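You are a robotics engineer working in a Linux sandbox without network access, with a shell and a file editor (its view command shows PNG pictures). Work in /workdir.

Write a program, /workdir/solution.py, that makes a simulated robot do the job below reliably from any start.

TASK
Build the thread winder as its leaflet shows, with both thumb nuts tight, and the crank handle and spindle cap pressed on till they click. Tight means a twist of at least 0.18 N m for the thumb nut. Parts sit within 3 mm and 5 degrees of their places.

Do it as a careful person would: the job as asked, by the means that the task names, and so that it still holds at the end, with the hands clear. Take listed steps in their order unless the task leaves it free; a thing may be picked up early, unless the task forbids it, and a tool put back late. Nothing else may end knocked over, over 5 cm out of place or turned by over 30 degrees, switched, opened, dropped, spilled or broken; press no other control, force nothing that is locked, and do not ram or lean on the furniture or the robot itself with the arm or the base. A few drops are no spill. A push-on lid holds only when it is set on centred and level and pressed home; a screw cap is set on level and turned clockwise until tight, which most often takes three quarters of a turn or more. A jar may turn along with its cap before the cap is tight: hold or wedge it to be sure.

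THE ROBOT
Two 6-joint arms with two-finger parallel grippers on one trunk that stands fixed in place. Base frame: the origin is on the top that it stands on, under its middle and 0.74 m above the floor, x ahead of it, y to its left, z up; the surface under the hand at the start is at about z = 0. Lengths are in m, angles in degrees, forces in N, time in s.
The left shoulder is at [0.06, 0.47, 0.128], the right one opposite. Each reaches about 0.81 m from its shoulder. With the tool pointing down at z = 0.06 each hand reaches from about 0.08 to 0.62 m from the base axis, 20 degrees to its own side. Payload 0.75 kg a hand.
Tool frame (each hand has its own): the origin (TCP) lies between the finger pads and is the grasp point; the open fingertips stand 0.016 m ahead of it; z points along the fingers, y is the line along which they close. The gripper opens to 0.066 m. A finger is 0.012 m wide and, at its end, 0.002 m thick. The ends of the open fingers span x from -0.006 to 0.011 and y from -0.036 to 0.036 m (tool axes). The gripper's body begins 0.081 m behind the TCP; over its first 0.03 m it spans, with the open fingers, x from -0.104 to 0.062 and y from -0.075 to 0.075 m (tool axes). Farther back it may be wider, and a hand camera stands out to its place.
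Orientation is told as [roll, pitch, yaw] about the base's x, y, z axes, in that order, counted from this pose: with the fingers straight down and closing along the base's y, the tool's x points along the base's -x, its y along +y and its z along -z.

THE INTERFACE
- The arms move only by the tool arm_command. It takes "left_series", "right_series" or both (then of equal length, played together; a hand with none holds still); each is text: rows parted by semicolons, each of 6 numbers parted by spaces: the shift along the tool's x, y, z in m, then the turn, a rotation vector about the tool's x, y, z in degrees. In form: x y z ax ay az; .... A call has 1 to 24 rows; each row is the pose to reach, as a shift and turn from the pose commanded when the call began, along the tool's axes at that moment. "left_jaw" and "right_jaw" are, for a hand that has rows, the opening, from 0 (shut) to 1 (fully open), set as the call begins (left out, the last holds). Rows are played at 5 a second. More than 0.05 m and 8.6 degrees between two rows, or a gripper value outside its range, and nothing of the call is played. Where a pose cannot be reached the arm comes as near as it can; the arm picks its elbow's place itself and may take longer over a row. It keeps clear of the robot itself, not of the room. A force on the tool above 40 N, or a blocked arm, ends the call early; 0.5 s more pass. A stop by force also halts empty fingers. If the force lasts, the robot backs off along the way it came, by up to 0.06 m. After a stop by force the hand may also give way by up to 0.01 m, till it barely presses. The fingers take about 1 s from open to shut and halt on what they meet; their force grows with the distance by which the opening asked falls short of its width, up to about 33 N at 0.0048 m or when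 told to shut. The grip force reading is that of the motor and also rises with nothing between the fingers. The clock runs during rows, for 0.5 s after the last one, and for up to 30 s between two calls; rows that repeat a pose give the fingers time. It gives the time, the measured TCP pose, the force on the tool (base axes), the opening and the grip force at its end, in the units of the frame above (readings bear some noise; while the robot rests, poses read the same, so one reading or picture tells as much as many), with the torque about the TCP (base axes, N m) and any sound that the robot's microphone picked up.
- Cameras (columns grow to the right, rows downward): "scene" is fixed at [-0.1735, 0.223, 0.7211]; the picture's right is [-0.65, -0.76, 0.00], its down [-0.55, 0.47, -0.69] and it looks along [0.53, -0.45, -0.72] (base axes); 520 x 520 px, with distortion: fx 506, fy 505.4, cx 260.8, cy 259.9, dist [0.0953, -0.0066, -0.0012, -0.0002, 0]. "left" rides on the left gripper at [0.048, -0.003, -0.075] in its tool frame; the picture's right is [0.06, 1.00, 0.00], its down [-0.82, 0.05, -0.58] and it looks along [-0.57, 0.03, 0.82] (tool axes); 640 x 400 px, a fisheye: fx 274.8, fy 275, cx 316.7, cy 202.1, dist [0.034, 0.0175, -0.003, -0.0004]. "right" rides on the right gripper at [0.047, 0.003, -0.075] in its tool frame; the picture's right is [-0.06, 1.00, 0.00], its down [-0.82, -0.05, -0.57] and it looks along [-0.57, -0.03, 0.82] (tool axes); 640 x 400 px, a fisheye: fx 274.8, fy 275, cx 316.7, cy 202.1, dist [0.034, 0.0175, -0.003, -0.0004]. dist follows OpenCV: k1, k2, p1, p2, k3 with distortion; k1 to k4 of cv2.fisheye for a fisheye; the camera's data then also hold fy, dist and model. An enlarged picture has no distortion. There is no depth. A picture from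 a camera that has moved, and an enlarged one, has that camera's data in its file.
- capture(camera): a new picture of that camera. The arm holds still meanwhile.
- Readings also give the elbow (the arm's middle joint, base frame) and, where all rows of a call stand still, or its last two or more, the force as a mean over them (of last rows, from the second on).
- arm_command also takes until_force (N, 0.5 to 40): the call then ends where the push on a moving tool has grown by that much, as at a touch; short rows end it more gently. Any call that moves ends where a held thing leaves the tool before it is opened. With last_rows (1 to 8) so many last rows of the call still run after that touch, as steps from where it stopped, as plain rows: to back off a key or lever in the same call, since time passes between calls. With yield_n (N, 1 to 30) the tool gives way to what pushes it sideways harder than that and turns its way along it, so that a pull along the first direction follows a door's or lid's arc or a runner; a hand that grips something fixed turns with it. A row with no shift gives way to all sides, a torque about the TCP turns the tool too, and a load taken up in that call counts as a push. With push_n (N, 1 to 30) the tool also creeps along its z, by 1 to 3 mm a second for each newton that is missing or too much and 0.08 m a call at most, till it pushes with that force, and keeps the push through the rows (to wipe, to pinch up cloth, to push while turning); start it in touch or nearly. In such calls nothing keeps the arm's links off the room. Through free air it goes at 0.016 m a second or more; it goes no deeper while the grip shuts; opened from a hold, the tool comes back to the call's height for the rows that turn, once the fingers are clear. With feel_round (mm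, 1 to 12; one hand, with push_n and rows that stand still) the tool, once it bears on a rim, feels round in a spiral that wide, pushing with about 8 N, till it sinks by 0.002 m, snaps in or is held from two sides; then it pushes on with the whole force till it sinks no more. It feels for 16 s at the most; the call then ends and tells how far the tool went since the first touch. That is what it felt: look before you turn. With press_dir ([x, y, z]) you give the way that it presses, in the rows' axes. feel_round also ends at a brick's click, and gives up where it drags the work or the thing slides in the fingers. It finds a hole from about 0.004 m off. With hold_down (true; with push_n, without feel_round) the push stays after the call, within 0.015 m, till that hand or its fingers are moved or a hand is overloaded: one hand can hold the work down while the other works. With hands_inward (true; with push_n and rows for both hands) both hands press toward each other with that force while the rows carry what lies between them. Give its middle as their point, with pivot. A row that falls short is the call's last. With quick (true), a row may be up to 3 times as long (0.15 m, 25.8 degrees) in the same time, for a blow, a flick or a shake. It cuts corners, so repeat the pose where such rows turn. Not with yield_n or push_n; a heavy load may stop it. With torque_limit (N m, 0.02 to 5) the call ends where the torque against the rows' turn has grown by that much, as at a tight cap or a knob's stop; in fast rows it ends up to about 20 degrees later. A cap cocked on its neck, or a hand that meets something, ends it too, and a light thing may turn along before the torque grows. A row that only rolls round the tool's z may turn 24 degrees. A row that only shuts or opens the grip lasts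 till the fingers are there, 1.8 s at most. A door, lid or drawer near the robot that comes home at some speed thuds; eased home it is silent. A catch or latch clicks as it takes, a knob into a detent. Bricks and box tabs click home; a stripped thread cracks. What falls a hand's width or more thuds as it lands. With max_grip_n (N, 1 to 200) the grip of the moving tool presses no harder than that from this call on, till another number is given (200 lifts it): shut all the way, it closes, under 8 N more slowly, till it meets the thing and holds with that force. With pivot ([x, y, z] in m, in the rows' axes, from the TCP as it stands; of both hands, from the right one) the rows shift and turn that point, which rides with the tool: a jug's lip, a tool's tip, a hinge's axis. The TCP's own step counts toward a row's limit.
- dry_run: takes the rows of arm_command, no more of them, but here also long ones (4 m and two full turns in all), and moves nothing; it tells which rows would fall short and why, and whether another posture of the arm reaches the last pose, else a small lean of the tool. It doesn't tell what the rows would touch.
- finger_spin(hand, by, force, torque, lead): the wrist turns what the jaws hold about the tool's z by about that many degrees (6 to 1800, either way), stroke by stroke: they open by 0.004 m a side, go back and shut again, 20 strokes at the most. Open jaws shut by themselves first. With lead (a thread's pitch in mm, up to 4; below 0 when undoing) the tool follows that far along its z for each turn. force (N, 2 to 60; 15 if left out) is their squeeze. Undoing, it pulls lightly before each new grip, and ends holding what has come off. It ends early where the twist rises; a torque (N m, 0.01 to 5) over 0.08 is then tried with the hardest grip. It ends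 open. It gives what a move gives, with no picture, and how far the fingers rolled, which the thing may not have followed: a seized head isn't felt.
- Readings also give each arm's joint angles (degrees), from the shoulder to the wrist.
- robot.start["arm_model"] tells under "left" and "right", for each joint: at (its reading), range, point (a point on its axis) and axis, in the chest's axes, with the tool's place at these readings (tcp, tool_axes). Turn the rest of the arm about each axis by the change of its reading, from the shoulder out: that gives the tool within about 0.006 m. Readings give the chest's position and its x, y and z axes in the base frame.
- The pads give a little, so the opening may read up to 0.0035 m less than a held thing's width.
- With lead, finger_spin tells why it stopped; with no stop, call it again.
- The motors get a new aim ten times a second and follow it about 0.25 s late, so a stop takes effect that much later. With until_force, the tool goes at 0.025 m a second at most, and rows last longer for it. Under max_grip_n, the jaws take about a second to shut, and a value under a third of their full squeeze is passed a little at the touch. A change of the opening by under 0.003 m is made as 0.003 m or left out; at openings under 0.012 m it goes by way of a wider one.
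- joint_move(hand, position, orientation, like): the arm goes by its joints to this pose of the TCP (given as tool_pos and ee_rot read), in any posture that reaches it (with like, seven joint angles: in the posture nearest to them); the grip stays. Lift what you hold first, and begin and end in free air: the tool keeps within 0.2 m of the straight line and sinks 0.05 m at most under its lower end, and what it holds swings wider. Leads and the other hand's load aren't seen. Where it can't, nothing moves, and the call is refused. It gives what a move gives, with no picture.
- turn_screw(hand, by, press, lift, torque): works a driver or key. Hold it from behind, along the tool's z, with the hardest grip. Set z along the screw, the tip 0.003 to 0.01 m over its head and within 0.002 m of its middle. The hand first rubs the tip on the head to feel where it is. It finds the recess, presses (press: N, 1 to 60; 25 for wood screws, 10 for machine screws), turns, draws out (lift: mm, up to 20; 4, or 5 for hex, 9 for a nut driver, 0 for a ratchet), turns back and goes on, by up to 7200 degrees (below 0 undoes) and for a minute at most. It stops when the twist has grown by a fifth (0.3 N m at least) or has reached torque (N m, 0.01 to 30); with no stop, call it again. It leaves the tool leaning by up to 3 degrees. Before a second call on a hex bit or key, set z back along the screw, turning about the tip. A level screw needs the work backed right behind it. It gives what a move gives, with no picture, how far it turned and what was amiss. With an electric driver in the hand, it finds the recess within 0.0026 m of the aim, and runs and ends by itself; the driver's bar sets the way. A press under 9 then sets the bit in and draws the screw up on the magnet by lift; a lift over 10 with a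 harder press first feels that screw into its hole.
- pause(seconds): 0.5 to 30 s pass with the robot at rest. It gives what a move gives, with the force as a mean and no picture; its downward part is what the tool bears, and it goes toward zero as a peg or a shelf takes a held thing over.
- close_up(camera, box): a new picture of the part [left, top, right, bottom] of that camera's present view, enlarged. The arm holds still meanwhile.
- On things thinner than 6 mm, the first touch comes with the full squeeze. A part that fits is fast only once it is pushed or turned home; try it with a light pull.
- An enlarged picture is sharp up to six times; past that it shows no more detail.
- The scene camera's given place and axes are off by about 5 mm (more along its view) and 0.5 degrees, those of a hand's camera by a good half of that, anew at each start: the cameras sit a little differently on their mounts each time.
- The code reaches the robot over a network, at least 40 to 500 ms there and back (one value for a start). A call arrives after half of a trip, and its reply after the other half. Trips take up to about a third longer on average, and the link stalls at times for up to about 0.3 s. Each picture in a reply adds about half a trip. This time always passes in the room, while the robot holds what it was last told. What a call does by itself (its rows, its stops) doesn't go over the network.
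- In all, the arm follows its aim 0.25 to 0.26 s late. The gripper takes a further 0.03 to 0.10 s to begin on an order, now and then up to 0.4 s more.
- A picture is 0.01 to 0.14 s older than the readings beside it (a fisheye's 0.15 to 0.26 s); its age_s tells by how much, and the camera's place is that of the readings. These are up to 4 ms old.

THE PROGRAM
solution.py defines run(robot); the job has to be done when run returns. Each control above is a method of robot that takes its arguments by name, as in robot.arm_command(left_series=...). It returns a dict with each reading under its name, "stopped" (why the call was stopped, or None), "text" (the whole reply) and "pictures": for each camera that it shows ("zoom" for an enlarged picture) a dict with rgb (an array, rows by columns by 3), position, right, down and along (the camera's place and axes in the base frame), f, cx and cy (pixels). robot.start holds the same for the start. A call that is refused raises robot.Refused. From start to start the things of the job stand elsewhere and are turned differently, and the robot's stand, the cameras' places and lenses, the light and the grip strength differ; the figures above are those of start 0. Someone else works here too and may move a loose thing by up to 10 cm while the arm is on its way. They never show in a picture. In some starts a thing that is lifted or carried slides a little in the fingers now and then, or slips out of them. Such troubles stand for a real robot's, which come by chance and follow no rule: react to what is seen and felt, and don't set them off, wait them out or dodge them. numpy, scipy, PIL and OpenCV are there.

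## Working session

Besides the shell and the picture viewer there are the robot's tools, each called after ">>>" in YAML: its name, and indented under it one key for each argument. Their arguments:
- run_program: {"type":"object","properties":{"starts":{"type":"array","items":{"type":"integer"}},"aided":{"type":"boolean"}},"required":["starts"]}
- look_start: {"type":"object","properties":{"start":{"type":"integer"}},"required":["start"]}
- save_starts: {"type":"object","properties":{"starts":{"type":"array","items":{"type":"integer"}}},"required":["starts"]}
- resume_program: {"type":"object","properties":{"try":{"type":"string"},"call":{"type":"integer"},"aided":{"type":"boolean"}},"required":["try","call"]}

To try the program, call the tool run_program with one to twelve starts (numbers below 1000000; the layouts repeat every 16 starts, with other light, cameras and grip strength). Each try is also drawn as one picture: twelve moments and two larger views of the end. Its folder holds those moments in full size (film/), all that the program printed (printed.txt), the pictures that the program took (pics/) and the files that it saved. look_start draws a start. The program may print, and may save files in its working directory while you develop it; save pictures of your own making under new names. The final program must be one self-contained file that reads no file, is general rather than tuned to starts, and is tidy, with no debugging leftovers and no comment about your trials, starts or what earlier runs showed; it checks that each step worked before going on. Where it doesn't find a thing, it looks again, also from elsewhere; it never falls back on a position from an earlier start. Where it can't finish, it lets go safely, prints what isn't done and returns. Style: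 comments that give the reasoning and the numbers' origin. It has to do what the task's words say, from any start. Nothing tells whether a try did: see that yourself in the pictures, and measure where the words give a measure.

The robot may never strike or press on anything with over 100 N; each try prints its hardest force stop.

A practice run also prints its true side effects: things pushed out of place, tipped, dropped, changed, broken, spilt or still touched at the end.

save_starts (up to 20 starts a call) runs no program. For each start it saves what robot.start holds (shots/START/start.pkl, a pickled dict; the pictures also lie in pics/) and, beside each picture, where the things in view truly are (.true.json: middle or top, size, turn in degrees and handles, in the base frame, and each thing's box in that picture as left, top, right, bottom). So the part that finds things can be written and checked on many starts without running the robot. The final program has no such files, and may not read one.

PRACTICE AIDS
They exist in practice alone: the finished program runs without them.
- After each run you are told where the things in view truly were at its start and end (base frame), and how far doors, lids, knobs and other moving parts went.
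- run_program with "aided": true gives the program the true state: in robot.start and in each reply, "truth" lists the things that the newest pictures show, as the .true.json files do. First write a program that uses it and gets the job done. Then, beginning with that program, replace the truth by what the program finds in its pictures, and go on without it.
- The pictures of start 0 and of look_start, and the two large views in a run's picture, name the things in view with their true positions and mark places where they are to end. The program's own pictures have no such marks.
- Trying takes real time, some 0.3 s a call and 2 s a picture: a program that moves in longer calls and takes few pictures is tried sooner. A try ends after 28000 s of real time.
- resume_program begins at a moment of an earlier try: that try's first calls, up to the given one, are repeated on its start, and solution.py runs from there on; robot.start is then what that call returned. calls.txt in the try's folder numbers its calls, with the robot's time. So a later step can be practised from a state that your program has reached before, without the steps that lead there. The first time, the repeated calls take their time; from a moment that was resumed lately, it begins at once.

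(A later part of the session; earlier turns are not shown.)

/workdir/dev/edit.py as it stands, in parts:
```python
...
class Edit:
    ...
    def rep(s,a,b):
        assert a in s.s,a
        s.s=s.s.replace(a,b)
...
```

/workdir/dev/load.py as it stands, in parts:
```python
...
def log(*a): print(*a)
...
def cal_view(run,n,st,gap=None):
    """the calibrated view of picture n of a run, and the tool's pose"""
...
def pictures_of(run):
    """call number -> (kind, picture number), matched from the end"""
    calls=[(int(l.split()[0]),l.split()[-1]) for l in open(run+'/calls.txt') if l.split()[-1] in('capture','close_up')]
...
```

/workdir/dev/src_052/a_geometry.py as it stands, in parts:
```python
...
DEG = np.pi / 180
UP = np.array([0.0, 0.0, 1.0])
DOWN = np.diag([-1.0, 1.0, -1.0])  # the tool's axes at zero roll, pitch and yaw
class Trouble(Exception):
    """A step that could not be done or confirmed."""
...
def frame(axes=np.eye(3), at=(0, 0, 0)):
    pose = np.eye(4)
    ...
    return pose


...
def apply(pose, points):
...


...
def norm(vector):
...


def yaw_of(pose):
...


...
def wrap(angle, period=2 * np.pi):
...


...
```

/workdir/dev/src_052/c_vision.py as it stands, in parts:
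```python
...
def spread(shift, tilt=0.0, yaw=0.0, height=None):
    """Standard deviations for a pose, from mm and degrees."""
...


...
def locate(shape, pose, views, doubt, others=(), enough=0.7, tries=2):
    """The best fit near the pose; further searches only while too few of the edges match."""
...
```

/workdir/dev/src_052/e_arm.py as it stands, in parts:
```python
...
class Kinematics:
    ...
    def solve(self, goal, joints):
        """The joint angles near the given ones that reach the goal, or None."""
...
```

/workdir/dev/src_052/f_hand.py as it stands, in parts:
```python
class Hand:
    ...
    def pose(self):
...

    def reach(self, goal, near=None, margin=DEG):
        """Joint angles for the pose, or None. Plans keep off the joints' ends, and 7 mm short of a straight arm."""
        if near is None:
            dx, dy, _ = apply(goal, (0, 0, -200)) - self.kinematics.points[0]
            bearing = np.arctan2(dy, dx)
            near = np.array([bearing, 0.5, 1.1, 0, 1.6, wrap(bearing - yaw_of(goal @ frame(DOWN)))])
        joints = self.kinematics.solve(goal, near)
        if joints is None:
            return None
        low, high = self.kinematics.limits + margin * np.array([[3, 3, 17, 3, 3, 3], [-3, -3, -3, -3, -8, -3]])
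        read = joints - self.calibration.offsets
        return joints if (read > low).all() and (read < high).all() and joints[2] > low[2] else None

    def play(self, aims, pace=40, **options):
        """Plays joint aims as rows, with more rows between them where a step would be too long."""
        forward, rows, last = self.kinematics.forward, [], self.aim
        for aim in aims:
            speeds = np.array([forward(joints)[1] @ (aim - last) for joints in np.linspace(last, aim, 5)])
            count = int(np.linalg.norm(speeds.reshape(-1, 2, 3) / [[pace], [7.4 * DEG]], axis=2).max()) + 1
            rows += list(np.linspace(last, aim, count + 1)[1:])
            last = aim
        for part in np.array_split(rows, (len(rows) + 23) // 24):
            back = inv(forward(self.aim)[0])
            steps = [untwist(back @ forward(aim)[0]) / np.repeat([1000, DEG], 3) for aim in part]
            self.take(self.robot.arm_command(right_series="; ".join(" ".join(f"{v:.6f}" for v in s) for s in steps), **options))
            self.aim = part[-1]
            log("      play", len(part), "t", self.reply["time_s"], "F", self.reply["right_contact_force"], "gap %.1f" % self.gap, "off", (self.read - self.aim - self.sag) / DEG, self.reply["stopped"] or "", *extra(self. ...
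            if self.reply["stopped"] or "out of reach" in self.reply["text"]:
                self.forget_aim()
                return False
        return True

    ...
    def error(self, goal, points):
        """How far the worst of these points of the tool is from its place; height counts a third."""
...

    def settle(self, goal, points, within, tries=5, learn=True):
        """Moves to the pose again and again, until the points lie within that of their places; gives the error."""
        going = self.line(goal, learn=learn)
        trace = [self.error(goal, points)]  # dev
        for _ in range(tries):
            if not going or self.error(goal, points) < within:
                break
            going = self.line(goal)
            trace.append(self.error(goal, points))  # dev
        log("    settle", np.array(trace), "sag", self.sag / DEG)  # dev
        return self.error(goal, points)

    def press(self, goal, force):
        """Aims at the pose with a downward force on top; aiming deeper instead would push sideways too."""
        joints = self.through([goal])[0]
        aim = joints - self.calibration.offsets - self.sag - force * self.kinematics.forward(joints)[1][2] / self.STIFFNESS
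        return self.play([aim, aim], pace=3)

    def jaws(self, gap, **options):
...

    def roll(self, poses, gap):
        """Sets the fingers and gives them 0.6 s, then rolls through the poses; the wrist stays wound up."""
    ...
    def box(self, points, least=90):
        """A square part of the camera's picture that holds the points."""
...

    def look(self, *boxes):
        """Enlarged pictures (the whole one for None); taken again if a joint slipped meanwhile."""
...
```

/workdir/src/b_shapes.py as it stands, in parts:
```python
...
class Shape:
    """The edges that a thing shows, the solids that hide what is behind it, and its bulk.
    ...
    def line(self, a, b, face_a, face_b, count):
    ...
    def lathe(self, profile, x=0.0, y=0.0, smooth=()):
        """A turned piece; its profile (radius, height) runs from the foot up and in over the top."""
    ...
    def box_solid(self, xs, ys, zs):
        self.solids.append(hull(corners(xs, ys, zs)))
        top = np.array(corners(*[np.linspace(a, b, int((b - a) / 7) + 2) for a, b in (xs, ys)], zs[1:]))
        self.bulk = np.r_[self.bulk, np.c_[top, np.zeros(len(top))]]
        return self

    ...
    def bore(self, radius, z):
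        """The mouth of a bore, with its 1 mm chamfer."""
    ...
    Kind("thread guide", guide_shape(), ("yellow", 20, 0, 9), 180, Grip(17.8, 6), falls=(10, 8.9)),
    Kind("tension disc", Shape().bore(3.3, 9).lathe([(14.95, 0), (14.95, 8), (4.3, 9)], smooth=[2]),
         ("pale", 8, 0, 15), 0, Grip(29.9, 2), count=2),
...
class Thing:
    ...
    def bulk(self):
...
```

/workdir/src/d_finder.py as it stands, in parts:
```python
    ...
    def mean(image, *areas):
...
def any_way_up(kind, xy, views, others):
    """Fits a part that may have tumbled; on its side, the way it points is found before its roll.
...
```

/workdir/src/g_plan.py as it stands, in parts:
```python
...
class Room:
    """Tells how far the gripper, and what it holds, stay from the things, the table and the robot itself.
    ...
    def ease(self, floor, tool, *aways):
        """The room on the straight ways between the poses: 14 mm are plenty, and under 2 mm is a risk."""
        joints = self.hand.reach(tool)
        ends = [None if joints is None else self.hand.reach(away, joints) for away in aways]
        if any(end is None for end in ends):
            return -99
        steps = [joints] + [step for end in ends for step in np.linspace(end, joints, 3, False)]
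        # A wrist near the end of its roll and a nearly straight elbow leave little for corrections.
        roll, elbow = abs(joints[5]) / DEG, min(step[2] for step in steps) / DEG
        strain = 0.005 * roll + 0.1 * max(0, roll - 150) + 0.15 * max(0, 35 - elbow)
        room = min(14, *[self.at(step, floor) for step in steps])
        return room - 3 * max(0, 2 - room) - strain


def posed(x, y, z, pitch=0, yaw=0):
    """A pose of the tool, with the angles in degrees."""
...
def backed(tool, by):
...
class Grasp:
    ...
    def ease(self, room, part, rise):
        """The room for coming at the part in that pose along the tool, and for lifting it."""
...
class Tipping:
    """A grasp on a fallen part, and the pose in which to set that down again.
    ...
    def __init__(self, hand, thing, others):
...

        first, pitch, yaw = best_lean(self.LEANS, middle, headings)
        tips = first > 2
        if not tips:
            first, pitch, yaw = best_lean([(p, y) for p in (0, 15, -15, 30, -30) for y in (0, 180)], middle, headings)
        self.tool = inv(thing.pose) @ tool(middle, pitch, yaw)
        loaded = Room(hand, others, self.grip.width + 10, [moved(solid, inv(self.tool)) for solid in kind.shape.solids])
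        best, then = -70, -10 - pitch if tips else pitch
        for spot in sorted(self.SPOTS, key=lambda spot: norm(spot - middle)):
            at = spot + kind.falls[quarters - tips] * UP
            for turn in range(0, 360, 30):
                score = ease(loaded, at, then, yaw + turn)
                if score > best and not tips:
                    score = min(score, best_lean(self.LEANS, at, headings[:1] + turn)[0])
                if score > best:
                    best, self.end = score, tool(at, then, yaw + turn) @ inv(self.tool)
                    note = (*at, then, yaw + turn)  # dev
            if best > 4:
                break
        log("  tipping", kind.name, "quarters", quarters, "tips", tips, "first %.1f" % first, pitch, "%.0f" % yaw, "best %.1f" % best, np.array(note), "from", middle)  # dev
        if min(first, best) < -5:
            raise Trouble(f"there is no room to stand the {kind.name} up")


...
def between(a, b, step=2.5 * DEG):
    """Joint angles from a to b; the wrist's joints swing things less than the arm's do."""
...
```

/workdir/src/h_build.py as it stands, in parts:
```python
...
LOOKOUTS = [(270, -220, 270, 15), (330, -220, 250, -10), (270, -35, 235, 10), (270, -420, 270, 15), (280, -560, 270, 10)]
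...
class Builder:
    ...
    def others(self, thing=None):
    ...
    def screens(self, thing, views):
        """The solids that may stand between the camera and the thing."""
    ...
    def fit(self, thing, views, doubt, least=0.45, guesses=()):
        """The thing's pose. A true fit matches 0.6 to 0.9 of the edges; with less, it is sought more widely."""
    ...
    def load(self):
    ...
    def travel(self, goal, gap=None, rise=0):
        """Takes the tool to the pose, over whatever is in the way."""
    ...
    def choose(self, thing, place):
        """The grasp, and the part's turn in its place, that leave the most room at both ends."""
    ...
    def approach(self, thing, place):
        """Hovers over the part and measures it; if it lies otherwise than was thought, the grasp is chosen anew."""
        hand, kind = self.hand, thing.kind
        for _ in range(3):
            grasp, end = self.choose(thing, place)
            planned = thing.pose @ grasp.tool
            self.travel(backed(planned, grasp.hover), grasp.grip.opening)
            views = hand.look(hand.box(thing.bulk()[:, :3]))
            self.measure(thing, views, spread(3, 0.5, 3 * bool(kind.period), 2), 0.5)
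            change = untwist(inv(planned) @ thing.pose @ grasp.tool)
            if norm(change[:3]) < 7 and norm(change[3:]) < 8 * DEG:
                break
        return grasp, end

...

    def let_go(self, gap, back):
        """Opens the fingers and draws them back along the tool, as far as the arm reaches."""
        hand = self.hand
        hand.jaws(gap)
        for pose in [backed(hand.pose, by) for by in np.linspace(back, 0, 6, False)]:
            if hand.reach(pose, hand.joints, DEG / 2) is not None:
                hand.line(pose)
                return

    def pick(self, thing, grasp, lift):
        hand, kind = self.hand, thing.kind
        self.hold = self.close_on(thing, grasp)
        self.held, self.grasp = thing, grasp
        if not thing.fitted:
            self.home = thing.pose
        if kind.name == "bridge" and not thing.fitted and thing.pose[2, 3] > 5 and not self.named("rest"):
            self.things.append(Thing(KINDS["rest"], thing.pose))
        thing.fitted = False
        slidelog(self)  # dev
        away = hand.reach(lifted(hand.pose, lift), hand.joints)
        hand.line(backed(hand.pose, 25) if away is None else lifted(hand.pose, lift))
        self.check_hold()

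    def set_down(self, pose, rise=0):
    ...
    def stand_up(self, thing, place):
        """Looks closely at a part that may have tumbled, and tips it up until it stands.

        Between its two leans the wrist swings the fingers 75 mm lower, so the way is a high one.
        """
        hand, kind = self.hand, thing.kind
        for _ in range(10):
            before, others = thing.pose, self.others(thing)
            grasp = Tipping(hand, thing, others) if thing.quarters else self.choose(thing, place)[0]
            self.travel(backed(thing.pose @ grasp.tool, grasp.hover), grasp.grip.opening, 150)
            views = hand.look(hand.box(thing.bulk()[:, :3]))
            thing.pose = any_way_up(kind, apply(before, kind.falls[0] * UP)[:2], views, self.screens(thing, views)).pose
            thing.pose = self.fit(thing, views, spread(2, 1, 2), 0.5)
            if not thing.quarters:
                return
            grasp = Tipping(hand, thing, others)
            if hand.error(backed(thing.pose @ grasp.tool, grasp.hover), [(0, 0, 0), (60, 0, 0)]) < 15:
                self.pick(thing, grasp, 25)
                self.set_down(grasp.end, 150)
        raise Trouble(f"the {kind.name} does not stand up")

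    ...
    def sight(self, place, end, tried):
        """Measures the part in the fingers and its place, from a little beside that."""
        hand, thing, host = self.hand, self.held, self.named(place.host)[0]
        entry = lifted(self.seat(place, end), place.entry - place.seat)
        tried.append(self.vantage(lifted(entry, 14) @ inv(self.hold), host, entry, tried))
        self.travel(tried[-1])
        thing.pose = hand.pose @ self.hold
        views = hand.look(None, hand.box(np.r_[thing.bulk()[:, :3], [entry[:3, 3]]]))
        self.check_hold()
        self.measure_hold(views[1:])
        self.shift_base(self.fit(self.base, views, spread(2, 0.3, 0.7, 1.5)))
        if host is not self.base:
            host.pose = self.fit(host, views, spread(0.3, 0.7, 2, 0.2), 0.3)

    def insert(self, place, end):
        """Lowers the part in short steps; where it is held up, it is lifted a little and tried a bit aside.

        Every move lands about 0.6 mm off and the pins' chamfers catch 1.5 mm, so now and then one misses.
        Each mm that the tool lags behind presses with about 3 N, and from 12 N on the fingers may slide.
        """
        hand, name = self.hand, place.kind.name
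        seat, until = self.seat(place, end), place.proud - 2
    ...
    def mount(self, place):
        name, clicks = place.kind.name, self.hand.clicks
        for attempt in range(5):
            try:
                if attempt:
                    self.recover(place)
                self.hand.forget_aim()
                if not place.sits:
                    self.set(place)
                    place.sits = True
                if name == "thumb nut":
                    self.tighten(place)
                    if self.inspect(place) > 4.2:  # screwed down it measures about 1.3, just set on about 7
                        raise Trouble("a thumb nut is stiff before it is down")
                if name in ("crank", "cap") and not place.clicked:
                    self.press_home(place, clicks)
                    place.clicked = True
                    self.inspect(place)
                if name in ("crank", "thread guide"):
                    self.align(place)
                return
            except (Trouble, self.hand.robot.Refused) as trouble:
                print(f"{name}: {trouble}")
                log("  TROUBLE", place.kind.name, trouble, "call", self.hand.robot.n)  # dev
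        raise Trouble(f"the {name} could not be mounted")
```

```bash
cd /workdir; echo "#### 161"; awk '/=== step 13/{p=1} p' runs/053_start161/log.txt | awk '/UPSET/{p=1} p' | grep -v "candidate\|route\|snap" | grep -A22 -m1 "tipping" | cut -c1-200; grep UPSET runs/053_start161/log.txt; echo "### 155"; grep -B14 "UPSET failed" runs/053_start155/log.txt | cut -c1-200;  echo "### 154"; grep "UPSET\|tipping thread" runs/053_start154/log.txt | head -4| cut -c1-200; echo "### 159"; grep "UPSET\|tipping" runs/053_start159/log.txt | head -6| cut -c1-200
```

```text
#### 161
  tipping thread guide quarters 1 tips False first -3.0 -30 87 best 7.7 [ 320.   -420.      8.9   -30.    357.46] from [ 308.45 -372.62    8.12]
      play 23 t 1717.3 F [2.5, -0.1, -0.4] gap 36.0 off [-0.09 -0.79 -0.25 -0.41  0.03  0.52] 
    postures [0.8  0.35] [212, 233]
    fit thread guide 1 share 0.78 n 212 moved [ 0.01 -0.   -0.   -0.03 -0.    0.3 ] sd [0.54 0.1  0.55 0.18 0.25 1.51]
  tipping thread guide quarters 1 tips False first 2.1 -30 88 best 7.8 [ 320.   -420.      8.9   -30.    357.55] from [ 309.57 -374.87   10.26]
      play 3 t 1724.5 F [-4.3, 0.1, -2.7] gap 36.0 off [ 0.15 -0.43  0.32 -0.08 -0.19 -0.01] 
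      play 6 t 1726.3 F [-4.6, -6.9, 16.2] gap 37.4 off [-0.74 -1.09 -0.2  -0.94  0.85 -0.1 ] 
      play 3 t 1727.6 F [-9.2, -8.3, 19.3] gap 37.4 off [-1.01 -0.95 -0.17 -0.59  0.99 -0.12] 
      play 3 t 1728.7 F [-3.1, -0.5, 4.6] gap 36.0 off [-1.17 -1.01 -0.11 -0.49  1.3  -0.06] stopped in row 3 (right hand): the force on the tool passed its limit at 40 N (the readings are from after 
    settle [4.14 4.33 4.27] sag [0.   1.   0.55 0.   0.   0.  ]
      play 6 t 1730.5 F [-0.7, -0.3, -1.7] gap 39.1 off [ 0.14 -0.19  0.28 -0.06 -0.51  0.16] 
  TROUBLE thread guide the fingers do not get at the thread guide call 1031
      play 1 t 1731.6 F [-3.8, -0.1, 0.9] gap 49.0 off [ 0.12 -0.13  0.25 -0.04 -0.31  0.11] 
      play 6 t 1733.4 F [-3.6, 0.7, -0.9] gap 49.0 off [ 0.01 -0.2   0.2  -0.32 -0.33  0.18] 
      play 24 t 1740.8 F [1.5, 1.2, 0.4] gap 66.0 off [-0.16 -0.5   0.17  0.17 -0.06 -0.3 ] 
      play 10 t 1744.7 F [2.9, 2.3, 2.3] gap 66.0 off [-0.29 -0.01 -0.46  0.29  0.11 -0.43] 
      play 12 t 1749.0 F [-9.1, -14.5, -7.7] gap 66.0 off [ 0.06  0.31 -0.86 -0.04  0.8  -0.12] 
      play 19 t 1754.7 F [5.4, 1.0, 3.5] gap 66.0 off [ 0.18 -0.25 -0.63  0.25  0.03  0.35] 
      play 10 t 1758.7 F [-0.4, 1.5, -1.5] gap 66.0 off [ 0.04 -0.75  0.79  0.37 -0.32  0.2 ] 
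      play 13 t 1763.2 F [1.5, -1.3, 2.0] gap 66.0 off [-0.09 -0.47 -0.31 -0.3   0.11 -0.56] 
      play 20 t 1769.1 F [0.2, 0.8, -1.1] gap 66.0 off [-0.28 -0.33  0.27  0.15 -0.08  0.1 ] 
      play 20 t 1775.0 F [-4.3, -4.4, -4.6] gap 66.0 off [-0.02 -0.38  0.35  0.21  0.07 -0.32] 
      play 20 t 1780.9 F [-4.8, -7.6, -4.7] gap 66.0 off [ 0.02 -0.26  0.33 -0.01  0.07  0.03] 
UPSET failed the thumb nut slipped out of the fingers
UPSET [([0.315, -0.361, 0.009], [0.0, 0.018], -4.0)] call 994
### 155
      play 13 t 457.6 F [-5.2, -12.7, -4.4] gap 44.4 off [-0.29 -0.59  0.77  0.48 -0.31  0.35] 
      play 13 t 461.0 F [1.5, 2.4, 1.7] gap 44.4 off [ 0.03 -0.1  -0.18  0.31  0.04 -0.3 ] 
      play 3 t 462.4 F [-0.7, -3.5, -0.2] gap 44.4 off [ 0.03  0.15  0.13  0.11  0.06 -0.05] 
      play 6 t 464.5 F [1.7, 10.1, 4.4] gap 44.7 off [ 0.65  0.   -0.47 -0.14  0.48 -0.04] 
      play 3 t 465.9 F [-1.9, -0.1, 4.4] gap 44.4 off [ 0.65 -0.29 -0.02 -0.14 -0.01  0.04] 
      play 3 t 467.4 F [-3.0, -0.2, 4.0] gap 44.4 off [ 0.64 -0.26 -0.09 -0.11  0.06  0.09] 
      play 3 t 468.8 F [-2.6, 4.9, 4.8] gap 44.7 off [ 0.6  -0.29 -0.08 -0.03  0.    0.03] 
      play 3 t 470.2 F [-4.9, -3.7, 6.3] gap 44.2 off [ 0.61 -0.31 -0.03 -0.03 -0.01  0.05] 
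      play 3 t 471.7 F [-4.7, -3.3, 6.0] gap 44.4 off [ 0.57 -0.32 -0.05  0.04 -0.05 -0.02] 
      play 3 t 473.2 F [-6.8, -5.4, 6.2] gap 44.4 off [ 0.54 -0.22 -0.24  0.13  0.14 -0.03] 
      play 3 t 474.6 F [-5.7, -0.2, 6.9] gap 44.7 off [ 0.54 -0.19 -0.27  0.13  0.15 -0.03] 
      play 3 t 476.1 F [-6.2, -1.3, 7.9] gap 44.7 off [ 0.55 -0.25 -0.16  0.08  0.02  0.02] 
    settle [5.38 5.51 5.5  5.42 5.42 5.42 5.31 5.38 5.4 ] sag [ 1.57  0.39  0.15  0.09  0.25 -0.12]
      play 6 t 478.1 F [1.4, 6.1, -0.6] gap 44.4 off [-1.72  0.98  0.19  0.18 -0.47  0.23] 
UPSET failed the fingers do not get at the thumb nut
### 154
UPSET [([0.366, -0.068, 0.007], [0.0, 0.013], 178.0), ([0.458, -0.192, 0.007], [0.0, 0.013], 98.0)] call 315
UPSET [([0.378, -0.495, 0.009], [-0.003, 0.021], 111.0)] call 1046
  tipping thread guide quarters 1 tips False first -38.9 30 21 best 5.3 [ 360.   -460.      8.9    30.     51.17] from [ 406.46 -478.49   10.83]
  tipping thread guide quarters 1 tips False first -41.4 -30 -159 best 4.5 [ 360.   -460.      8.9   -30.   -128.85] from [ 406.5  -478.73   10.64]
### 159
  tipping thumb nut quarters 2 tips False first 14.0 0 40 best 7.4 [400.   -60.     6.5    0.   340.33] from [382.45 -95.55   6.5 ]
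  tipping thumb nut quarters 2 tips True first 7.2 40 130 best 11.3 [400.   -60.    13.   -50.   310.27] from [399.94 -60.52   6.3 ]
  tipping thumb nut quarters 1 tips False first 13.7 30 131 best 7.1 [360.   -60.    13.    30.   310.58] from [399.51 -59.38  14.4 ]
  tipping thumb nut quarters 1 tips True first 10.7 40 130 best 5.9 [360.   -60.     6.5  -50.   310.45] from [361.29 -59.57  14.72]
UPSET [([0.361, -0.06, 0.007], [0.0, 0.013], -155.0), ([0.44, -0.123, 0.007], [0.0, 0.013], 108.0)] call 370
  tipping thumb nut quarters 2 tips True first 7.3 40 128 best 12.2 [360.   -60.    13.   -50.   307.54] from [362.03 -60.64   6.39]
```

```bash
cd /workdir; echo "### 155"; grep -n "tipping\|UPSET" runs/053_start155/log.txt | head -12 | cut -c1-180;  echo "### 159"; awk '/UPSET/{p=1} p' runs/053_start159/log.txt | grep -v "candidate\|route\|snap\|gap 66" | sed -n 5,42p | cut -c1-190; echo; echo "### 155 disc"; grep -B60 "TROUBLE tension disc" runs/053_start155/log.txt | grep -v "^      play\|snap\|route" | cut -c1-150 | tail -32
```

```text
### 155
386:  tipping thumb nut quarters 2 tips True first 7.5 40 502 best 12.2 [360.   -60.    13.   -50.   682.11] from [341.42 -77.86   6.5 ]
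402:UPSET failed the fingers do not get at the thumb nut
1712:UPSET [([0.413, -0.317, 0.009], [-0.001, 0.019], 11.0)] call 1153
1738:  tipping thread guide quarters 1 tips True first 5.1 -50 280 best 8.0 [ 440.   -300.     10.     40.    609.65] from [ 422.3  -352.33    9.11]
1745:  tipping thread guide quarters 1 tips True first 5.3 -50 280 best 8.0 [ 440.   -300.     10.     40.    609.75] from [ 422.34 -349.91    9.12]
### 159
    postures [0.45 0.75 0.76] [749, 704, 930]
  survey: missing [] [('rest', 378.0, -251.0), ('leaflet', 499.0, -214.0), ('spool', 412.0, -422.0), ('core', 234.0, -423.0), ('crank', 208.0, -516.0), ('cap', 330.0, -490.0), ('thumb nut', 
  tipping thumb nut quarters 2 tips True first 7.3 40 128 best 12.2 [360.   -60.    13.   -50.   307.54] from [362.03 -60.64   6.39]
      play 23 t 755.6 F [3.2, 7.8, 2.1] gap 43.9 off [-0.08 -0.5   1.08  0.29 -0.69  0.19] 
    postures [0.3  0.86 0.93] [172, 140, 186]
    fit thumb nut 1 share 0.93 n 186 moved [-0.    0.01 -0.01  0.03  0.04 -0.02] sd [0.13 0.19 0.51 0.66 0.68 1.27]
  tipping thumb nut quarters 2 tips True first 8.2 40 130 best 12.4 [360.   -60.    13.   -50.   310.04] from [361.54 -61.26   7.28]
      play 3 t 759.9 F [3.2, 11.9, -1.5] gap 43.9 off [ 0.01  0.49  0.18  0.31 -0.33  0.42] 
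      play 6 t 762.1 F [1.3, 4.7, -1.2] gap 43.9 off [ 0.16 -0.05 -0.13  0.21  0.15 -0.12] 
      play 3 t 763.5 F [-4.5, -9.1, 0.4] gap 43.9 off [-0.   -0.13  0.05 -0.04  0.23 -0.21] 
    settle [2.09 0.86] sag [ 0.03  0.98  0.9   0.23 -0.19  0.08]
      play 1 t 764.9 F [-0.7, 0.4, 0.4] gap 25.1 off [-0.03 -0.15 -0.13 -0.    0.19 -0.12] 
  gripped 25.1 32.7
      play 5 t 766.7 F [1.7, 3.5, -2.5] gap 25.1 off [-0.    0.43 -0.07  0.04 -0.09  0.08] 
      play 19 t 771.3 F [-1.5, -7.9, -0.4] gap 25.1 off [-0.26 -0.23 -0.32  0.17  0.04 -0.36] 
      play 19 t 775.9 F [0.7, 4.0, 0.6] gap 25.1 off [ 0.05  0.24 -1.15  0.1   0.35 -0.62] 
  SLIDE thumb nut -2.7 true [0.36, -0.057, 0.036] [0.019, 0.053] in travel call 411 gap 25.1
      play 4 t 777.5 F [4.4, 11.3, -0.4] gap 25.1 off [ 0.06  0.16  0.05  0.12 -0.28  0.05] 
    settle [1.18] sag [ 0.03  1.23  0.55  0.26 -0.19 -0.07]
      play 3 t 778.9 F [-1.4, -5.7, 0.2] gap 25.1 off [ 0.06 -0.33  0.27  0.09  0.1  -0.02] 
      play 1 t 780.1 F [-2.3, -6.3, 0.8] gap 36.1 off [ 0.05 -0.32  0.24  0.07  0.09  0.03] 
  TRUE MOVE thumb nut [356. -63.  13.] -> [343. -74.  14.] call 415
      play 6 t 782.1 F [-1.4, -5.4, 1.1] gap 36.1 off [ 0.07 -0.96  1.51  0.27 -0.59  0.56] 
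  tipping thumb nut quarters 1 tips False first 10.5 0 130 best 10.8 [360.   -60.    13.     0.   310.31] from [359.05 -60.4   14.32]
      play 20 t 787.5 F [0.9, 1.4, -4.3] gap 44.1 off [ 0.05  1.09  0.02 -0.14  0.44  0.14] 
      play 20 t 792.3 F [5.7, 6.5, 0.9] gap 44.1 off [ 0.04 -0.21  0.11 -0.35 -0.17  0.02] 
    postures [0.39 0.15 0.21] [155, 136, 182]
    fit thumb nut 1 share 0.41 n 155 moved [ 0.13 -0.16 -0.09 -0.42  0.44  0.23] sd [1.2  0.55 0.36 0.73 0.65 1.92]
    fit thumb nut 4 share 0.75 n 151 moved [ -1.06  -1.04   0.3   -5.     0.41 -10.99] sd [0.97 0.22 0.27 0.5  0.45 1.8 ]
  tipping thumb nut quarters 1 tips False first -5.4 30 -50 best 10.9 [360.   -60.    13.    30.   129.99] from [344.89 -75.62  13.99]
  TROUBLE thumb nut there is no room to stand the thumb nut up call 419
      play 1 t 796.8 F [3.1, 5.1, 1.5] gap 54.1 off [ 0.04 -0.16  0.17 -0.34 -0.51  0.02] 
      play 6 t 798.8 F [4.5, 5.9, -0.9] gap 54.1 off [-0.05  0.3  -0.18 -0.17  0.44 -0.06] 
    fit base 1 share 0.61 n 2269 moved [-0.18  0.12  0.02  0.03 -0.08 -0.06] sd [0.14 0.11 0.34 0.09 0.09 0.06]
    postures [0.45 0.74 0.58] [742, 725, 954]
    postures [0.75 0.34 0.31] [789, 686, 912]
    postures [0.42 0.34 0.42] [890, 700, 930]
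    postures [0.37 0.23 0.19] [503, 619, 773]

### 155 disc
    down 28.2 [ 0.26  0.77 29.21 -0.    0.12 -0.01]
    down 23.7 [ 0.26  0.48 28.04 -0.09  0.12 -0.1 ]
    fit tension disc 1 share 0.76 n 94 moved [-0.   -0.1   0.02 -0.04  0.03  0.  ] sd [0.12 0.58 0.38 0.53 0.59 0.  ]
    slid? tension disc [ 0.07 -0.   -0.06 -0.03  0.04  0.01]
    settle [2.67 1.08 0.44] sag [-0.01  0.83  0.89  0.09 -0.15  0.13]
    down 26.5 [ 1.51 -0.54 29.2   0.11 -0.32  0.34]
    down 22.0 [ 1.72 -0.07 28.71  0.12 -0.31  0.26]
    fit tension disc 1 share 0.77 n 94 moved [-0.   -0.1   0.02 -0.03  0.03  0.  ] sd [0.12 0.58 0.38 0.52 0.59 0.  ]
    slid? tension disc [ 0.08  0.   -0.06 -0.02  0.03  0.01]
    settle [3.09 1.14 1.12 1.07 0.96 0.89] sag [ 0.56  1.3   0.81 -0.38 -0.04  0.62]
    down 27.2 [-2.47  0.34 28.52 -0.02  0.2   0.43]
    down 22.7 [-1.8   1.   28.38  0.15  0.2   0.35]
    fit tension disc 1 share 0.73 n 94 moved [-0.01 -0.12  0.02 -0.05  0.05  0.  ] sd [0.12 0.59 0.39 0.53 0.59 0.  ]
    slid? tension disc [ 0.09 -0.   -0.07 -0.04  0.05  0.02]
    settle [1.96 3.14 1.61 1.76 0.46] sag [ 0.71  0.98  1.03 -0.69 -0.24  1.3 ]
    down 26.9 [ 1.1   2.17 27.7   0.08 -0.23 -0.24]
    down 22.4 [ 1.    3.26 27.6   0.42 -0.33 -0.35]
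    look again 0.6040885121721781
    fit tension disc 1 share 0.72 n 94 moved [-0.   -0.09 -0.   -0.03  0.04  0.  ] sd [0.12 0.58 0.38 0.52 0.58 0.  ]
    slid? tension disc [ 0.07 -0.   -0.03 -0.04  0.03  0.02]
    settle [3.14 1.69 1.84 0.49] sag [-0.08  1.06  0.84  0.09  0.09 -0.23]
    down 26.1 [ 0.02 -1.3  28.65 -0.05  0.02 -0.3 ]
    down 21.6 [ 0.32 -1.27 28.28 -0.14 -0.07 -0.34]
    look again 0.5927830456471462
    fit tension disc 1 share 0.76 n 94 moved [-0.   -0.11  0.01 -0.04  0.03  0.  ] sd [0.12 0.58 0.38 0.52 0.58 0.  ]
    slid? tension disc [ 0.09 -0.   -0.05 -0.03  0.04  0.02]
  TROUBLE tension disc the tension disc does not go on call 1071
```

```bash
cd /workdir; awk '/=== step 11/{p=1} /=== step 12/{p=0} p' runs/053_start155/log.txt | grep -v "^      play\|route\|slid?\|    down\|settle\|candidate\|look again" | cut -c1-170 | grep -v "n 94 moved" | grep -v "snap.*tension" | head -50; ls runs/053_start155/fits | grep -n "tension" | head -30 | tr '\n' ' '
```

```text
=== step 11 tension disc call 827 t 1565.5 cpu 82
  choose tension disc score 6.8 grip,pitch,turn,end,src,dst [  0.   -15.     0.   105.    12.46  10.8 ] at [ 356.2  -430.29   -0.33]
    fit tension disc 1 share 0.97 n 88 moved [-0.43  0.37  0.95  0.05 -0.02 -0.  ] sd [0.1  0.1  0.66 0.5  0.5  0.  ]
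  gripped 28.6 32.8
    vantage 32 cost 0.34 (28, 0, 0)
    fit tension disc 1 share 0.84 n 89 moved [-0.26  0.18 -0.31  0.17 -0.53 -0.  ] sd [0.14 0.15 0.33 1.17 1.   0.  ]
    fit base 1 share 0.76 n 457 moved [ 0.13 -0.73 -0.42  0.25 -0.19  0.27] sd [0.16 0.23 0.49 0.21 0.21 0.11]
    snap 88 base
    fit tension disc 1 share 0.94 n 53 moved [-0.   -0.01  0.16 -0.24 -0.1   0.  ] sd [0.13 0.15 0.33 1.2  1.04 0.  ]
  down [ 0.3   0.33  1.2  -0.04 -0.11  0.03]
    fit base 1 share 0.78 n 469 moved [ 0.15  0.32  0.11 -0.07 -0.18 -0.03] sd [0.17 0.24 0.47 0.2  0.23 0.13]
    snap 90 base
    fit tension disc 1 share 0.86 n 88 moved [ 0.19  0.24  0.01  0.12  0.07 -0.  ] sd [0.15 0.15 0.65 0.96 0.96 0.  ]
  placed tension disc [0.2  0.24 1.21 0.12 0.07 0.03]
127:086_0_tension_disc.png 128:087_0_tension_disc.png 131:089_0_tension_disc.png 134:091_0_tension_disc.png 135:092_0_tension_disc.png 136:093_0_tension_disc.png 139:095_0_tension_disc.png 140:096_0_tension_disc.png 143:098_0_tension_disc.png 144:099_0_tension_disc.png 145:100_0_tension_disc.png 146:101_0_tension_disc.png 147:102_0_tension_disc.png 148:103_0_tension_disc.png 149:104_0_tension_disc.png 150:105_0_tension_disc.png 151:106_0_tension_disc.png 154:108_0_tension_disc.png 155:109_0_tension_disc.png 156:110_0_tension_disc.png 157:111_0_tension_disc.png 158:112_0_tension_disc.png 159:113_0_tension_disc.png 160:114_0_tension_disc.png 161:115_0_tension_disc.png 164:117_0_tension_disc.png 165:118_0_tension_disc.png 166:119_0_tension_disc.png 167:120_0_tension_disc.png 168:121_0_tension_disc.png 
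```

```bash
cd /workdir; awk '/=== step 12/{p=1} /=== step 13/{p=0} p' runs/053_start155/log.txt | grep -v "^      play\|route\|slid?\|    down\|settle\|candidate\|look again" | cut -c1-170 | grep -v "n 94 moved" | grep -v "snap.*tension" | head -40; F=runs/053_start155/fits; python3 mont.py /tmp/a.png 3 0.75 $F/092_0* $F/093_0* $F/094_1* $F/095_0* $F/098_0* $F/103_0*
```

```text
=== step 12 tension disc call 861 t 1618.4 cpu 87
  choose tension disc score 1.1 grip,pitch,turn,end,src,dst [ 0.    8.   90.   45.   11.7   3.77] at [ 453.27 -244.8     0.2 ]
    fit tension disc 1 share 0.88 n 114 moved [-0.94 -0.68  0.4   0.25  0.07  0.  ] sd [0.1  0.28 0.59 0.47 0.48 0.  ]
  gripped 28.6 32.8
    vantage 34 cost 0.38 (14, 0, 0)
    fit tension disc 1 share 0.84 n 98 moved [-0.22  0.24 -0.19  0.21  0.21  0.  ] sd [0.13 0.35 0.42 0.72 0.79 0.  ]
    fit base 1 share 0.84 n 368 moved [ 0.2  -0.55 -0.42 -0.19  0.1  -0.01] sd [0.23 0.26 0.34 0.15 0.2  0.15]
    snap 94 base
    fit tension disc 1 share 0.24 n 95 moved [ 0.21  1.2   0.73 -1.21 -0.05 -0.  ] sd [0.24 0.42 0.57 1.33 1.38 0.  ]
    fit tension disc 4 share 0.77 n 93 moved [  0.18  -1.72   0.56 -19.44  -0.17   0.  ] sd [0.13 0.56 0.38 0.54 0.61 0.  ]
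    vantage 37 cost 0.47 (28, -25, 0)
    fit base 1 share 0.81 n 361 moved [-0.07 -0.35  0.16  0.36 -0.06  0.07] sd [0.2  0.37 0.43 0.16 0.19 0.12]
    snap 97 base
    vantage 37 cost 0.48 (45, 0, 0)
    fit base 1 share 0.87 n 321 moved [-0.29 -0.21 -0.25 -0.32  0.25  0.13] sd [0.17 0.2  0.34 0.14 0.17 0.09]
    snap 107 base
    vantage 37 cost 0.50 (45, 25, 0)
    fit base 1 share 0.81 n 387 moved [ 0.29  0.26  0.25 -0.07 -0.   -0.07] sd [0.14 0.21 0.33 0.14 0.17 0.09]
    snap 116 base
  TROUBLE tension disc the tension disc does not go on call 1071
    fit base 1 share 0.67 n 1934 moved [ 0.96  0.95 -1.28  0.05 -0.26 -0.52] sd [0.15 0.11 0.34 0.09 0.09 0.06]
    snap 123 base
  survey: missing [] [('rest', 373.0, -241.0), ('leaflet', 501.0, -259.0), ('spool', 334.0, -523.0), ('thread guide', 428.0, -399.0), ('tension disc', 452.0, -246.0)]
  choose tension disc score 1.2 grip,pitch,turn,end,src,dst [ 0.    8.   90.   45.   12.81  3.77] at [ 451.88 -245.74    0.15]
    fit tension disc 1 share 0.89 n 114 moved [-0.64 -0.54  0.37  0.17  0.06  0.  ] sd [0.1  0.29 0.59 0.47 0.48 0.  ]
  gripped 28.8 32.8
    vantage 34 cost 0.38 (14, 0, 0)
    fit tension disc 1 share 0.83 n 98 moved [-0.14  0.28 -0.1   0.44  0.13  0.  ] sd [0.13 0.31 0.39 0.7  0.79 0.  ]
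    fit base 1 share 0.80 n 371 moved [-0.74 -0.53  1.32 -0.04  0.08  0.37] sd [0.25 0.27 0.35 0.16 0.21 0.15]
    snap 126 base
    fit tension disc 1 share 0.91 n 46 moved [-0.02 -0.21  0.31 -0.17  0.11 -0.  ] sd [0.15 0.38 0.47 0.78 0.84 0.  ]
  down [-0.39  0.41  0.63  0.14  0.12 -0.12]
    fit base 1 share 0.83 n 268 moved [-0.05  0.38 -0.16  0.14 -0.03 -0.07] sd [0.18 0.4  0.61 0.2  0.19 0.17]
    snap 128 base
    fit tension disc 1 share 0.97 n 63 moved [-0.25 -0.18  0.44  0.07  0.1   0.  ] sd [0.14 0.35 0.64 0.8  0.85 0.  ]
  placed tension disc [-0.25 -0.17  1.07  0.07  0.1  -0.12]
```

View /tmp/a.png

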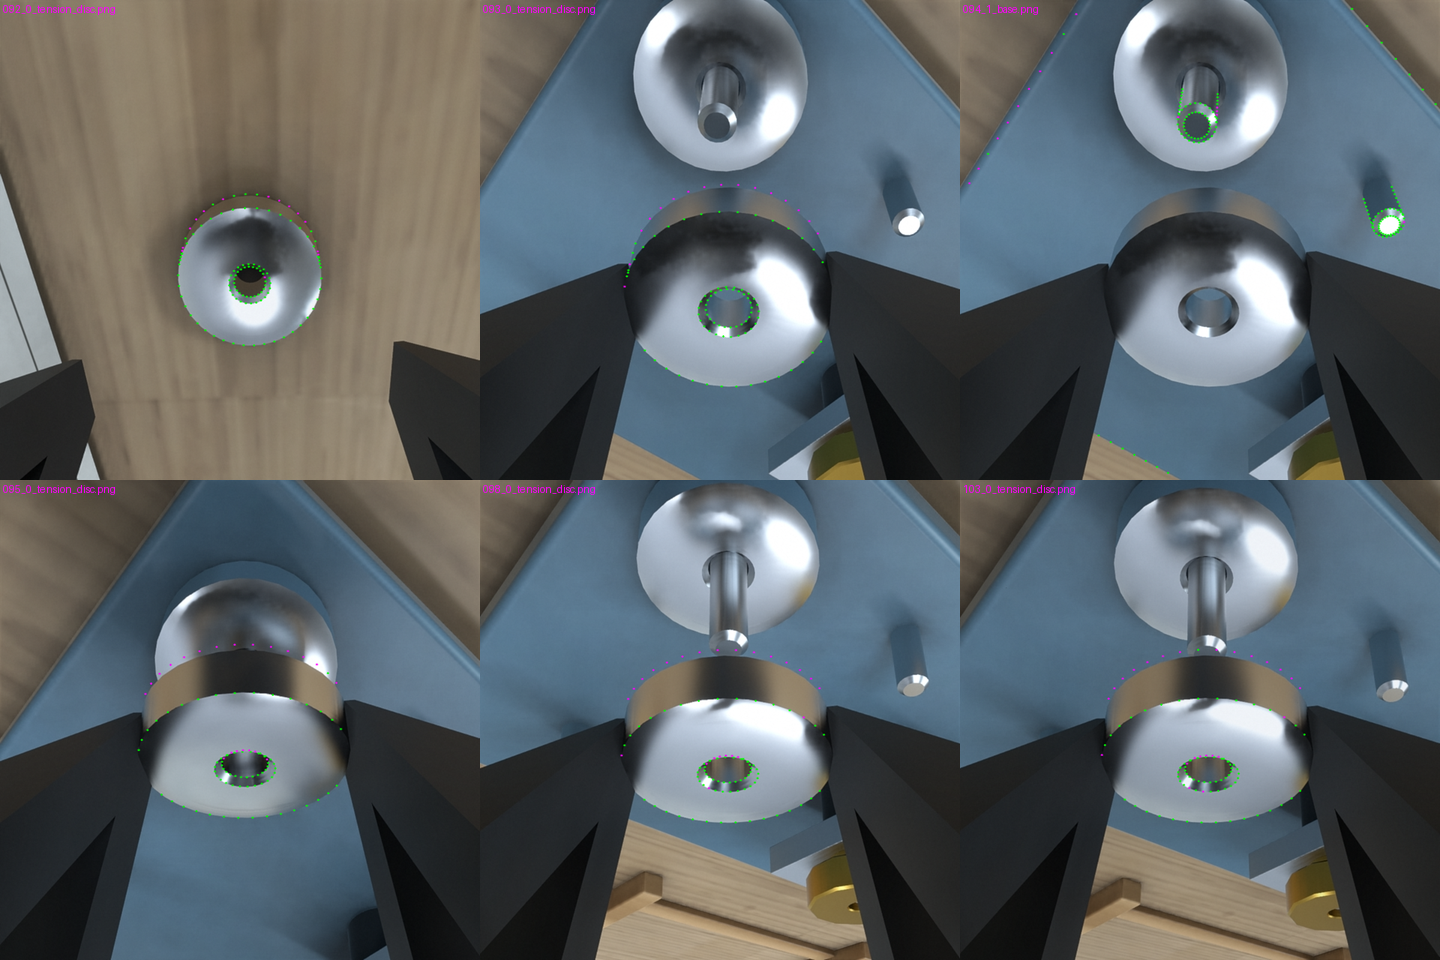

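```bash
cd /workdir; python3 - <<'E'
import glob,re,numpy as np
T=[]
for f in sorted(glob.glob('runs/04[4-9]*/log.txt')+glob.glob('runs/05*/log.txt')):
    for m in re.finditer(r'settle \[(.*?)\]',open(f).read()): T.append((f[5:18],np.fromstring(m[1],sep=' ')))
print(len(T))
for lim in (3,3.5,4):
    hit=[(f,t) for f,t in T if any(t[i]>lim and t[i+1]>lim and t[i+1]>0.9*t[i] for i in range(len(t)-1))]
    print(lim,len(hit),sum(t[-1]<1.5 for f,t in hit))
for f,t in hit[:25]: print(f,t)
E
cat > /tmp/t8.py <<'E'
exec(open('/workdir/dev/load.py').read())
V=[]
for run in sorted(glob.glob('runs/049_start13[2-9]')):
    st=pickle.load(open(f'{run}/state11.pkl','rb'));P=pictures_of(run)
    c=sorted(c for c in P if c>st['n'])[0];v,tool=cal_view(run,P[c][1],st,48)
    T=min([T for n,T,f in st['things'] if n=='tension disc' and not f],key=lambda T:T[0,3]);V.append((v,T))
for z0 in (0,0.5,0.8,1.0,1.3):
    s=Shape().bore(3.3, 9).lathe([(14.95, z0), (14.95, 8), (4.3, 9)], smooth=[2])
    F=[locate(s,T,[v],spread(3,.5,0,2)) for v,T in V];print(z0,np.array([f.share for f in F]),np.array([f.pose[2,3] for f in F]))
E
python3 /tmp/t8.py
```

```text
6588
3 22 3
3.5 18 0
4 15 0
045_start93/l [27.04 27.26 27.25 28.04 27.89 28.43 28.61 29.32 29.84]
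047_start116/ [9.3  9.39 9.52]
047_start116/ [7.16 7.12 7.09]
047_start116/ [6.89 6.86 6.85]
047_start116/ [7.84 7.84 7.85]
047_start116/ [7.8  7.8  7.87]
047_start118/ [16.05 15.69 15.33]
048_start122/ [4.47 4.42 4.48 4.48 4.76 4.61 4.69 4.59 4.59]
048_start122/ [4.67 4.46 4.42 4.34 4.43 4.33 4.4  4.28 4.12]
048_start122/ [4.66 4.68 4.68 4.65 4.81 4.81 4.79 4.63 4.71]
048_start122/ [4.46 4.4  4.44 4.19 4.21 4.16 4.16 4.11 4.04]
053_start155/ [5.38 5.51 5.5  5.42 5.42 5.42 5.31 5.38 5.4 ]
053_start161/ [4.14 4.33 4.27]
053_start161/ [4.13 4.09 4.93]
053_start161/ [4.82 4.49 3.71 3.96 4.11 4.52 3.68 3.87 3.79]
0 [0.89 0.86 0.94 0.89 0.88 0.89 0.87 0.99] [ 1.4   2.32  0.16  1.73  1.25 -0.36  1.65  0.21]
0.5 [0.98 0.89 0.94 0.98 0.96 0.87 0.95 0.99] [ 1.39  2.05  0.16  1.73  1.21 -0.61  1.61  0.21]
0.8 [0.98 0.95 0.95 0.98 0.97 0.96 0.97 0.99] [ 1.46  2.12  0.17  1.76  1.28 -0.57  1.64  0.21]
1.0 [0.98 0.94 0.95 0.98 0.97 0.96 0.98 0.99] [ 1.51  2.23  0.17  1.81  1.33 -0.48  1.67  0.21]
1.3 [0.98 0.95 0.95 0.98 0.96 0.96 0.96 0.99] [ 1.6   2.41  0.17  1.91  1.43 -0.29  1.73  0.21]
```

```bash
cd /workdir; python3 - <<'E'
import sys
sys.path.insert(0,'dev')
from edit import Edit
with Edit('b_shapes.py') as e:
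    e.rep("lathe([(14.95, 0), (14.95, 8), (4.3, 9)], smooth=[2])","lathe([(14.95, 0.9), (14.95, 8), (4.3, 9)], smooth=[2])")
    e.rep('''        self.bulk = np.r_[self.bulk, np.c_[top, np.zeros(len(top))]]
''','''        # Inside the rim the points are sunk balls that touch each other, so that no fingertip fits between them.
        radii = 3.5 * (np.ptp(top, axis=0)[:2] / 2 - abs(top - top.mean(0))[:, :2] > 3.5).all(1)
        self.bulk = np.r_[self.bulk, np.c_[top - np.outer(radii, UP), radii]]
''')
with Edit('f_hand.py') as e:
    e.between('''    def reach(self''','''    def play(''','''    def reach(self, goal, near=None, margin=DEG):
        """Joint angles for the pose, or None.

        Plans keep off the joints' ends, and 7 mm short of a straight arm; but a joint that is already
        near its end may stay there.
        """
        ends = self.kinematics.limits + self.calibration.offsets
        low, high = ends + margin * np.array([[3, 3, 17, 3, 3, 3], [-3, -3, -3, -3, -8, -3]])
        if near is None:
            dx, dy, _ = apply(goal, (0, 0, -200)) - self.kinematics.points[0]
            bearing = np.arctan2(dy, dx)
            near = np.array([bearing, 0.5, 1.1, 0, 1.6, wrap(bearing - yaw_of(goal @ frame(DOWN)))])
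        else:
            low, high = np.clip([np.minimum(low, near - DEG), np.maximum(high, near + DEG)], *ends)
        joints = self.kinematics.solve(goal, near)
        return joints if joints is not None and (joints > low).all() and (joints < high).all() else None

''')
    e.between('''    def settle(self''','''    def press(''','''    def settle(self, goal, points, within, tries=5, learn=True):
        """Moves to the pose again and again, until the points lie within that of their places; gives the error.

        In free air a large error shrinks by a third each time. If it stays, something is in the way.
        """
        going, errors = self.line(goal, learn=learn), [np.inf, self.error(goal, points)]
        for _ in range(tries):
            if not going or errors[-1] < within or errors[-1] > 0.9 * errors[-2] > 3.2:
                break
            going = self.line(goal)
            errors.append(self.error(goal, points))
        log("    settle", np.array(errors[1:]), "sag", self.sag / DEG)  # dev
        return errors[-1]

''')
with Edit('g_plan.py') as e:
    e.rep("0.1 * max(0, roll - 150) + 0.15","0.1 * max(0, roll - 150) + 0.5 * max(0, roll - 164) + 0.15")
    e.rep('''        for spot in sorted(self.SPOTS, key=lambda spot: norm(spot - middle)):
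''','''        # The nearest spots come first, of those that leave the part 40 mm to roll.
        spots = [(norm(spot - middle) + 1e3 * (np.hypot(*(room.bulk[:, :2] - spot[:2]).T).min() < 40), spot) for spot in self.SPOTS]
        for _, spot in sorted(spots):
''')
    e.rep("if min(first, best) < -5:","if min(first, best) < -3:")
with Edit('h_build.py') as e:
    e.between('''    def let_go(self''','''    def pick(''','''    def let_go(self, gap, back):
        """Opens the fingers and draws them back along the tool; if the arm cannot do that, it takes them up and away."""
        hand = self.hand
        hand.jaws(gap)
        if hand.reach(backed(hand.pose, back), hand.joints, DEG / 2) is None:
            self.travel(posed(*LOOKOUTS[0]), rise=150)
        else:
            hand.line(backed(hand.pose, back))

''')
    e.between('''        hand, kind = self.hand, thing.kind
        for _ in range(10):''','''        raise Trouble(f"the {kind.name} does not stand up")''','''        hand, kind, sure = self.hand, thing.kind, False
        for _ in range(7):
            grasp = Tipping(hand, thing, self.others(thing)) if thing.quarters else self.choose(thing, place)[0]
            self.travel(backed(thing.pose @ grasp.tool, grasp.hover), grasp.grip.opening, 150)
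            views = hand.look(hand.box(thing.bulk()[:, :3]))
            takes, sure = sure and thing.quarters, True
            if not takes:
                middle = apply(thing.pose, kind.falls[0] * UP)
                thing.pose = any_way_up(kind, middle[:2], views, self.screens(thing, views)).pose
            thing.pose = self.fit(thing, views, spread(2, 1, 2), 0.5)
            if not thing.quarters:
                return
            if takes:
                grasp.aim(thing)
                self.pick(thing, grasp, 25)
                self.set_down(grasp.end, 150)
''')
    e.rep('''            host.pose = self.fit(host, views, spread(0.3, 0.7, 2, 0.2), 0.3)
''','''            host.pose = self.fit(host, views, spread(0.3, 0.7, 2, 0.2), 0.3)
        # A part that has swung in the fingers turns the gripper, perhaps against a tall neighbour.
        seat, room = self.seat(place, end), Room(hand, self.others(), hand.gap)
        planned, now = [room.ease(seat[2, 3] + self.grasp.grip.tips, seat @ tool, entry @ tool)
                        for tool in (self.grasp.tool, inv(self.hold))]
        log("    room now %.1f planned %.1f" % (now, planned))  # dev
        if now < min(planned, 2) - 16:
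            raise Trouble(f"the {thing.kind.name} has shifted too far in the fingers")
''')
    e.rep("for attempt in range(5):","for attempt in range(7):")
E
sed -n '/^class Tipping/,/^def raised/p' src/g_plan.py
```

```text
class Tipping:
    """A grasp on a fallen part, and the pose in which to set that down again.

    Leaning by 40 degrees one way or by 50 the other, the gripper's body stays 6 mm over the table; from
    the one lean to the other the part tips by a quarter turn. Where there is no room to come at it so,
    it is first moved, as it lies, to a spot that has the room.
    """

    LEANS = ((40, 0), (-50, 180))  # pitch, and yaw from the way that the part points
    SPOTS = corners(range(160, 441, 40), range(-540, -19, 40), [0])  # where the parts are laid out

    def __init__(self, hand, thing, others):
        kind, quarters = thing.kind, thing.quarters
        self.grip, self.hover = kind.grips[0], 45
        middle, room = apply(thing.pose, kind.falls[0] * UP), Room(hand, others, self.grip.opening)
        x, y, _ = thing.pose[:3, 2 if quarters == 1 else 0]
        headings = np.arctan2(y, x) / DEG + np.arange(0, 360, 360 if quarters == 1 else self.grip.across)

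        def tool(at, pitch, yaw):
            return posed(*at, pitch, yaw) @ flat(-5.5, 0, -12.5)

        def ease(room, *where):
            return room.ease(-np.inf, tool(*where), backed(tool(*where), self.hover), lifted(tool(*where), 25))

        def best_lean(leans, at, headings):
            return max((ease(room, at, pitch, h + yaw), pitch, h + yaw) for pitch, yaw in leans for h in headings)

        first, pitch, yaw = best_lean(self.LEANS, middle, headings)
        tips = first > 2
        if not tips:
            first, pitch, yaw = best_lean([(p, y) for p in (0, 15, -15, 30, -30) for y in (0, 180)], middle, headings)
        self.tool = inv(thing.pose) @ tool(middle, pitch, yaw)
        loaded = Room(hand, others, self.grip.width + 10, [moved(solid, inv(self.tool)) for solid in kind.shape.solids])
        best, then = -70, -10 - pitch if tips else pitch
        # The nearest spots come first, of those that leave the part 40 mm to roll.
        spots = [(norm(spot - middle) + 1e3 * (np.hypot(*(room.bulk[:, :2] - spot[:2]).T).min() < 40), spot) for spot in self.SPOTS]
        for _, spot in sorted(spots):
            at = spot + kind.falls[quarters - tips] * UP
            for turn in range(0, 360, 30):
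                score = ease(loaded, at, then, yaw + turn)
                if score > best and not tips:
                    score = min(score, best_lean(self.LEANS, at, headings[:1] + turn)[0])
                if score > best:
                    best, self.end = score, tool(at, then, yaw + turn) @ inv(self.tool)
                    note = (*at, then, yaw + turn)  # dev
            if best > 4:
                break
        log("  tipping", kind.name, "quarters", quarters, "tips", tips, "first %.1f" % first, pitch, "%.0f" % yaw, "best %.1f" % best, np.array(note), "from", middle)  # dev
        if min(first, best) < -3:
            raise Trouble(f"there is no room to stand the {kind.name} up")


def raised(hand, joints, level):
```

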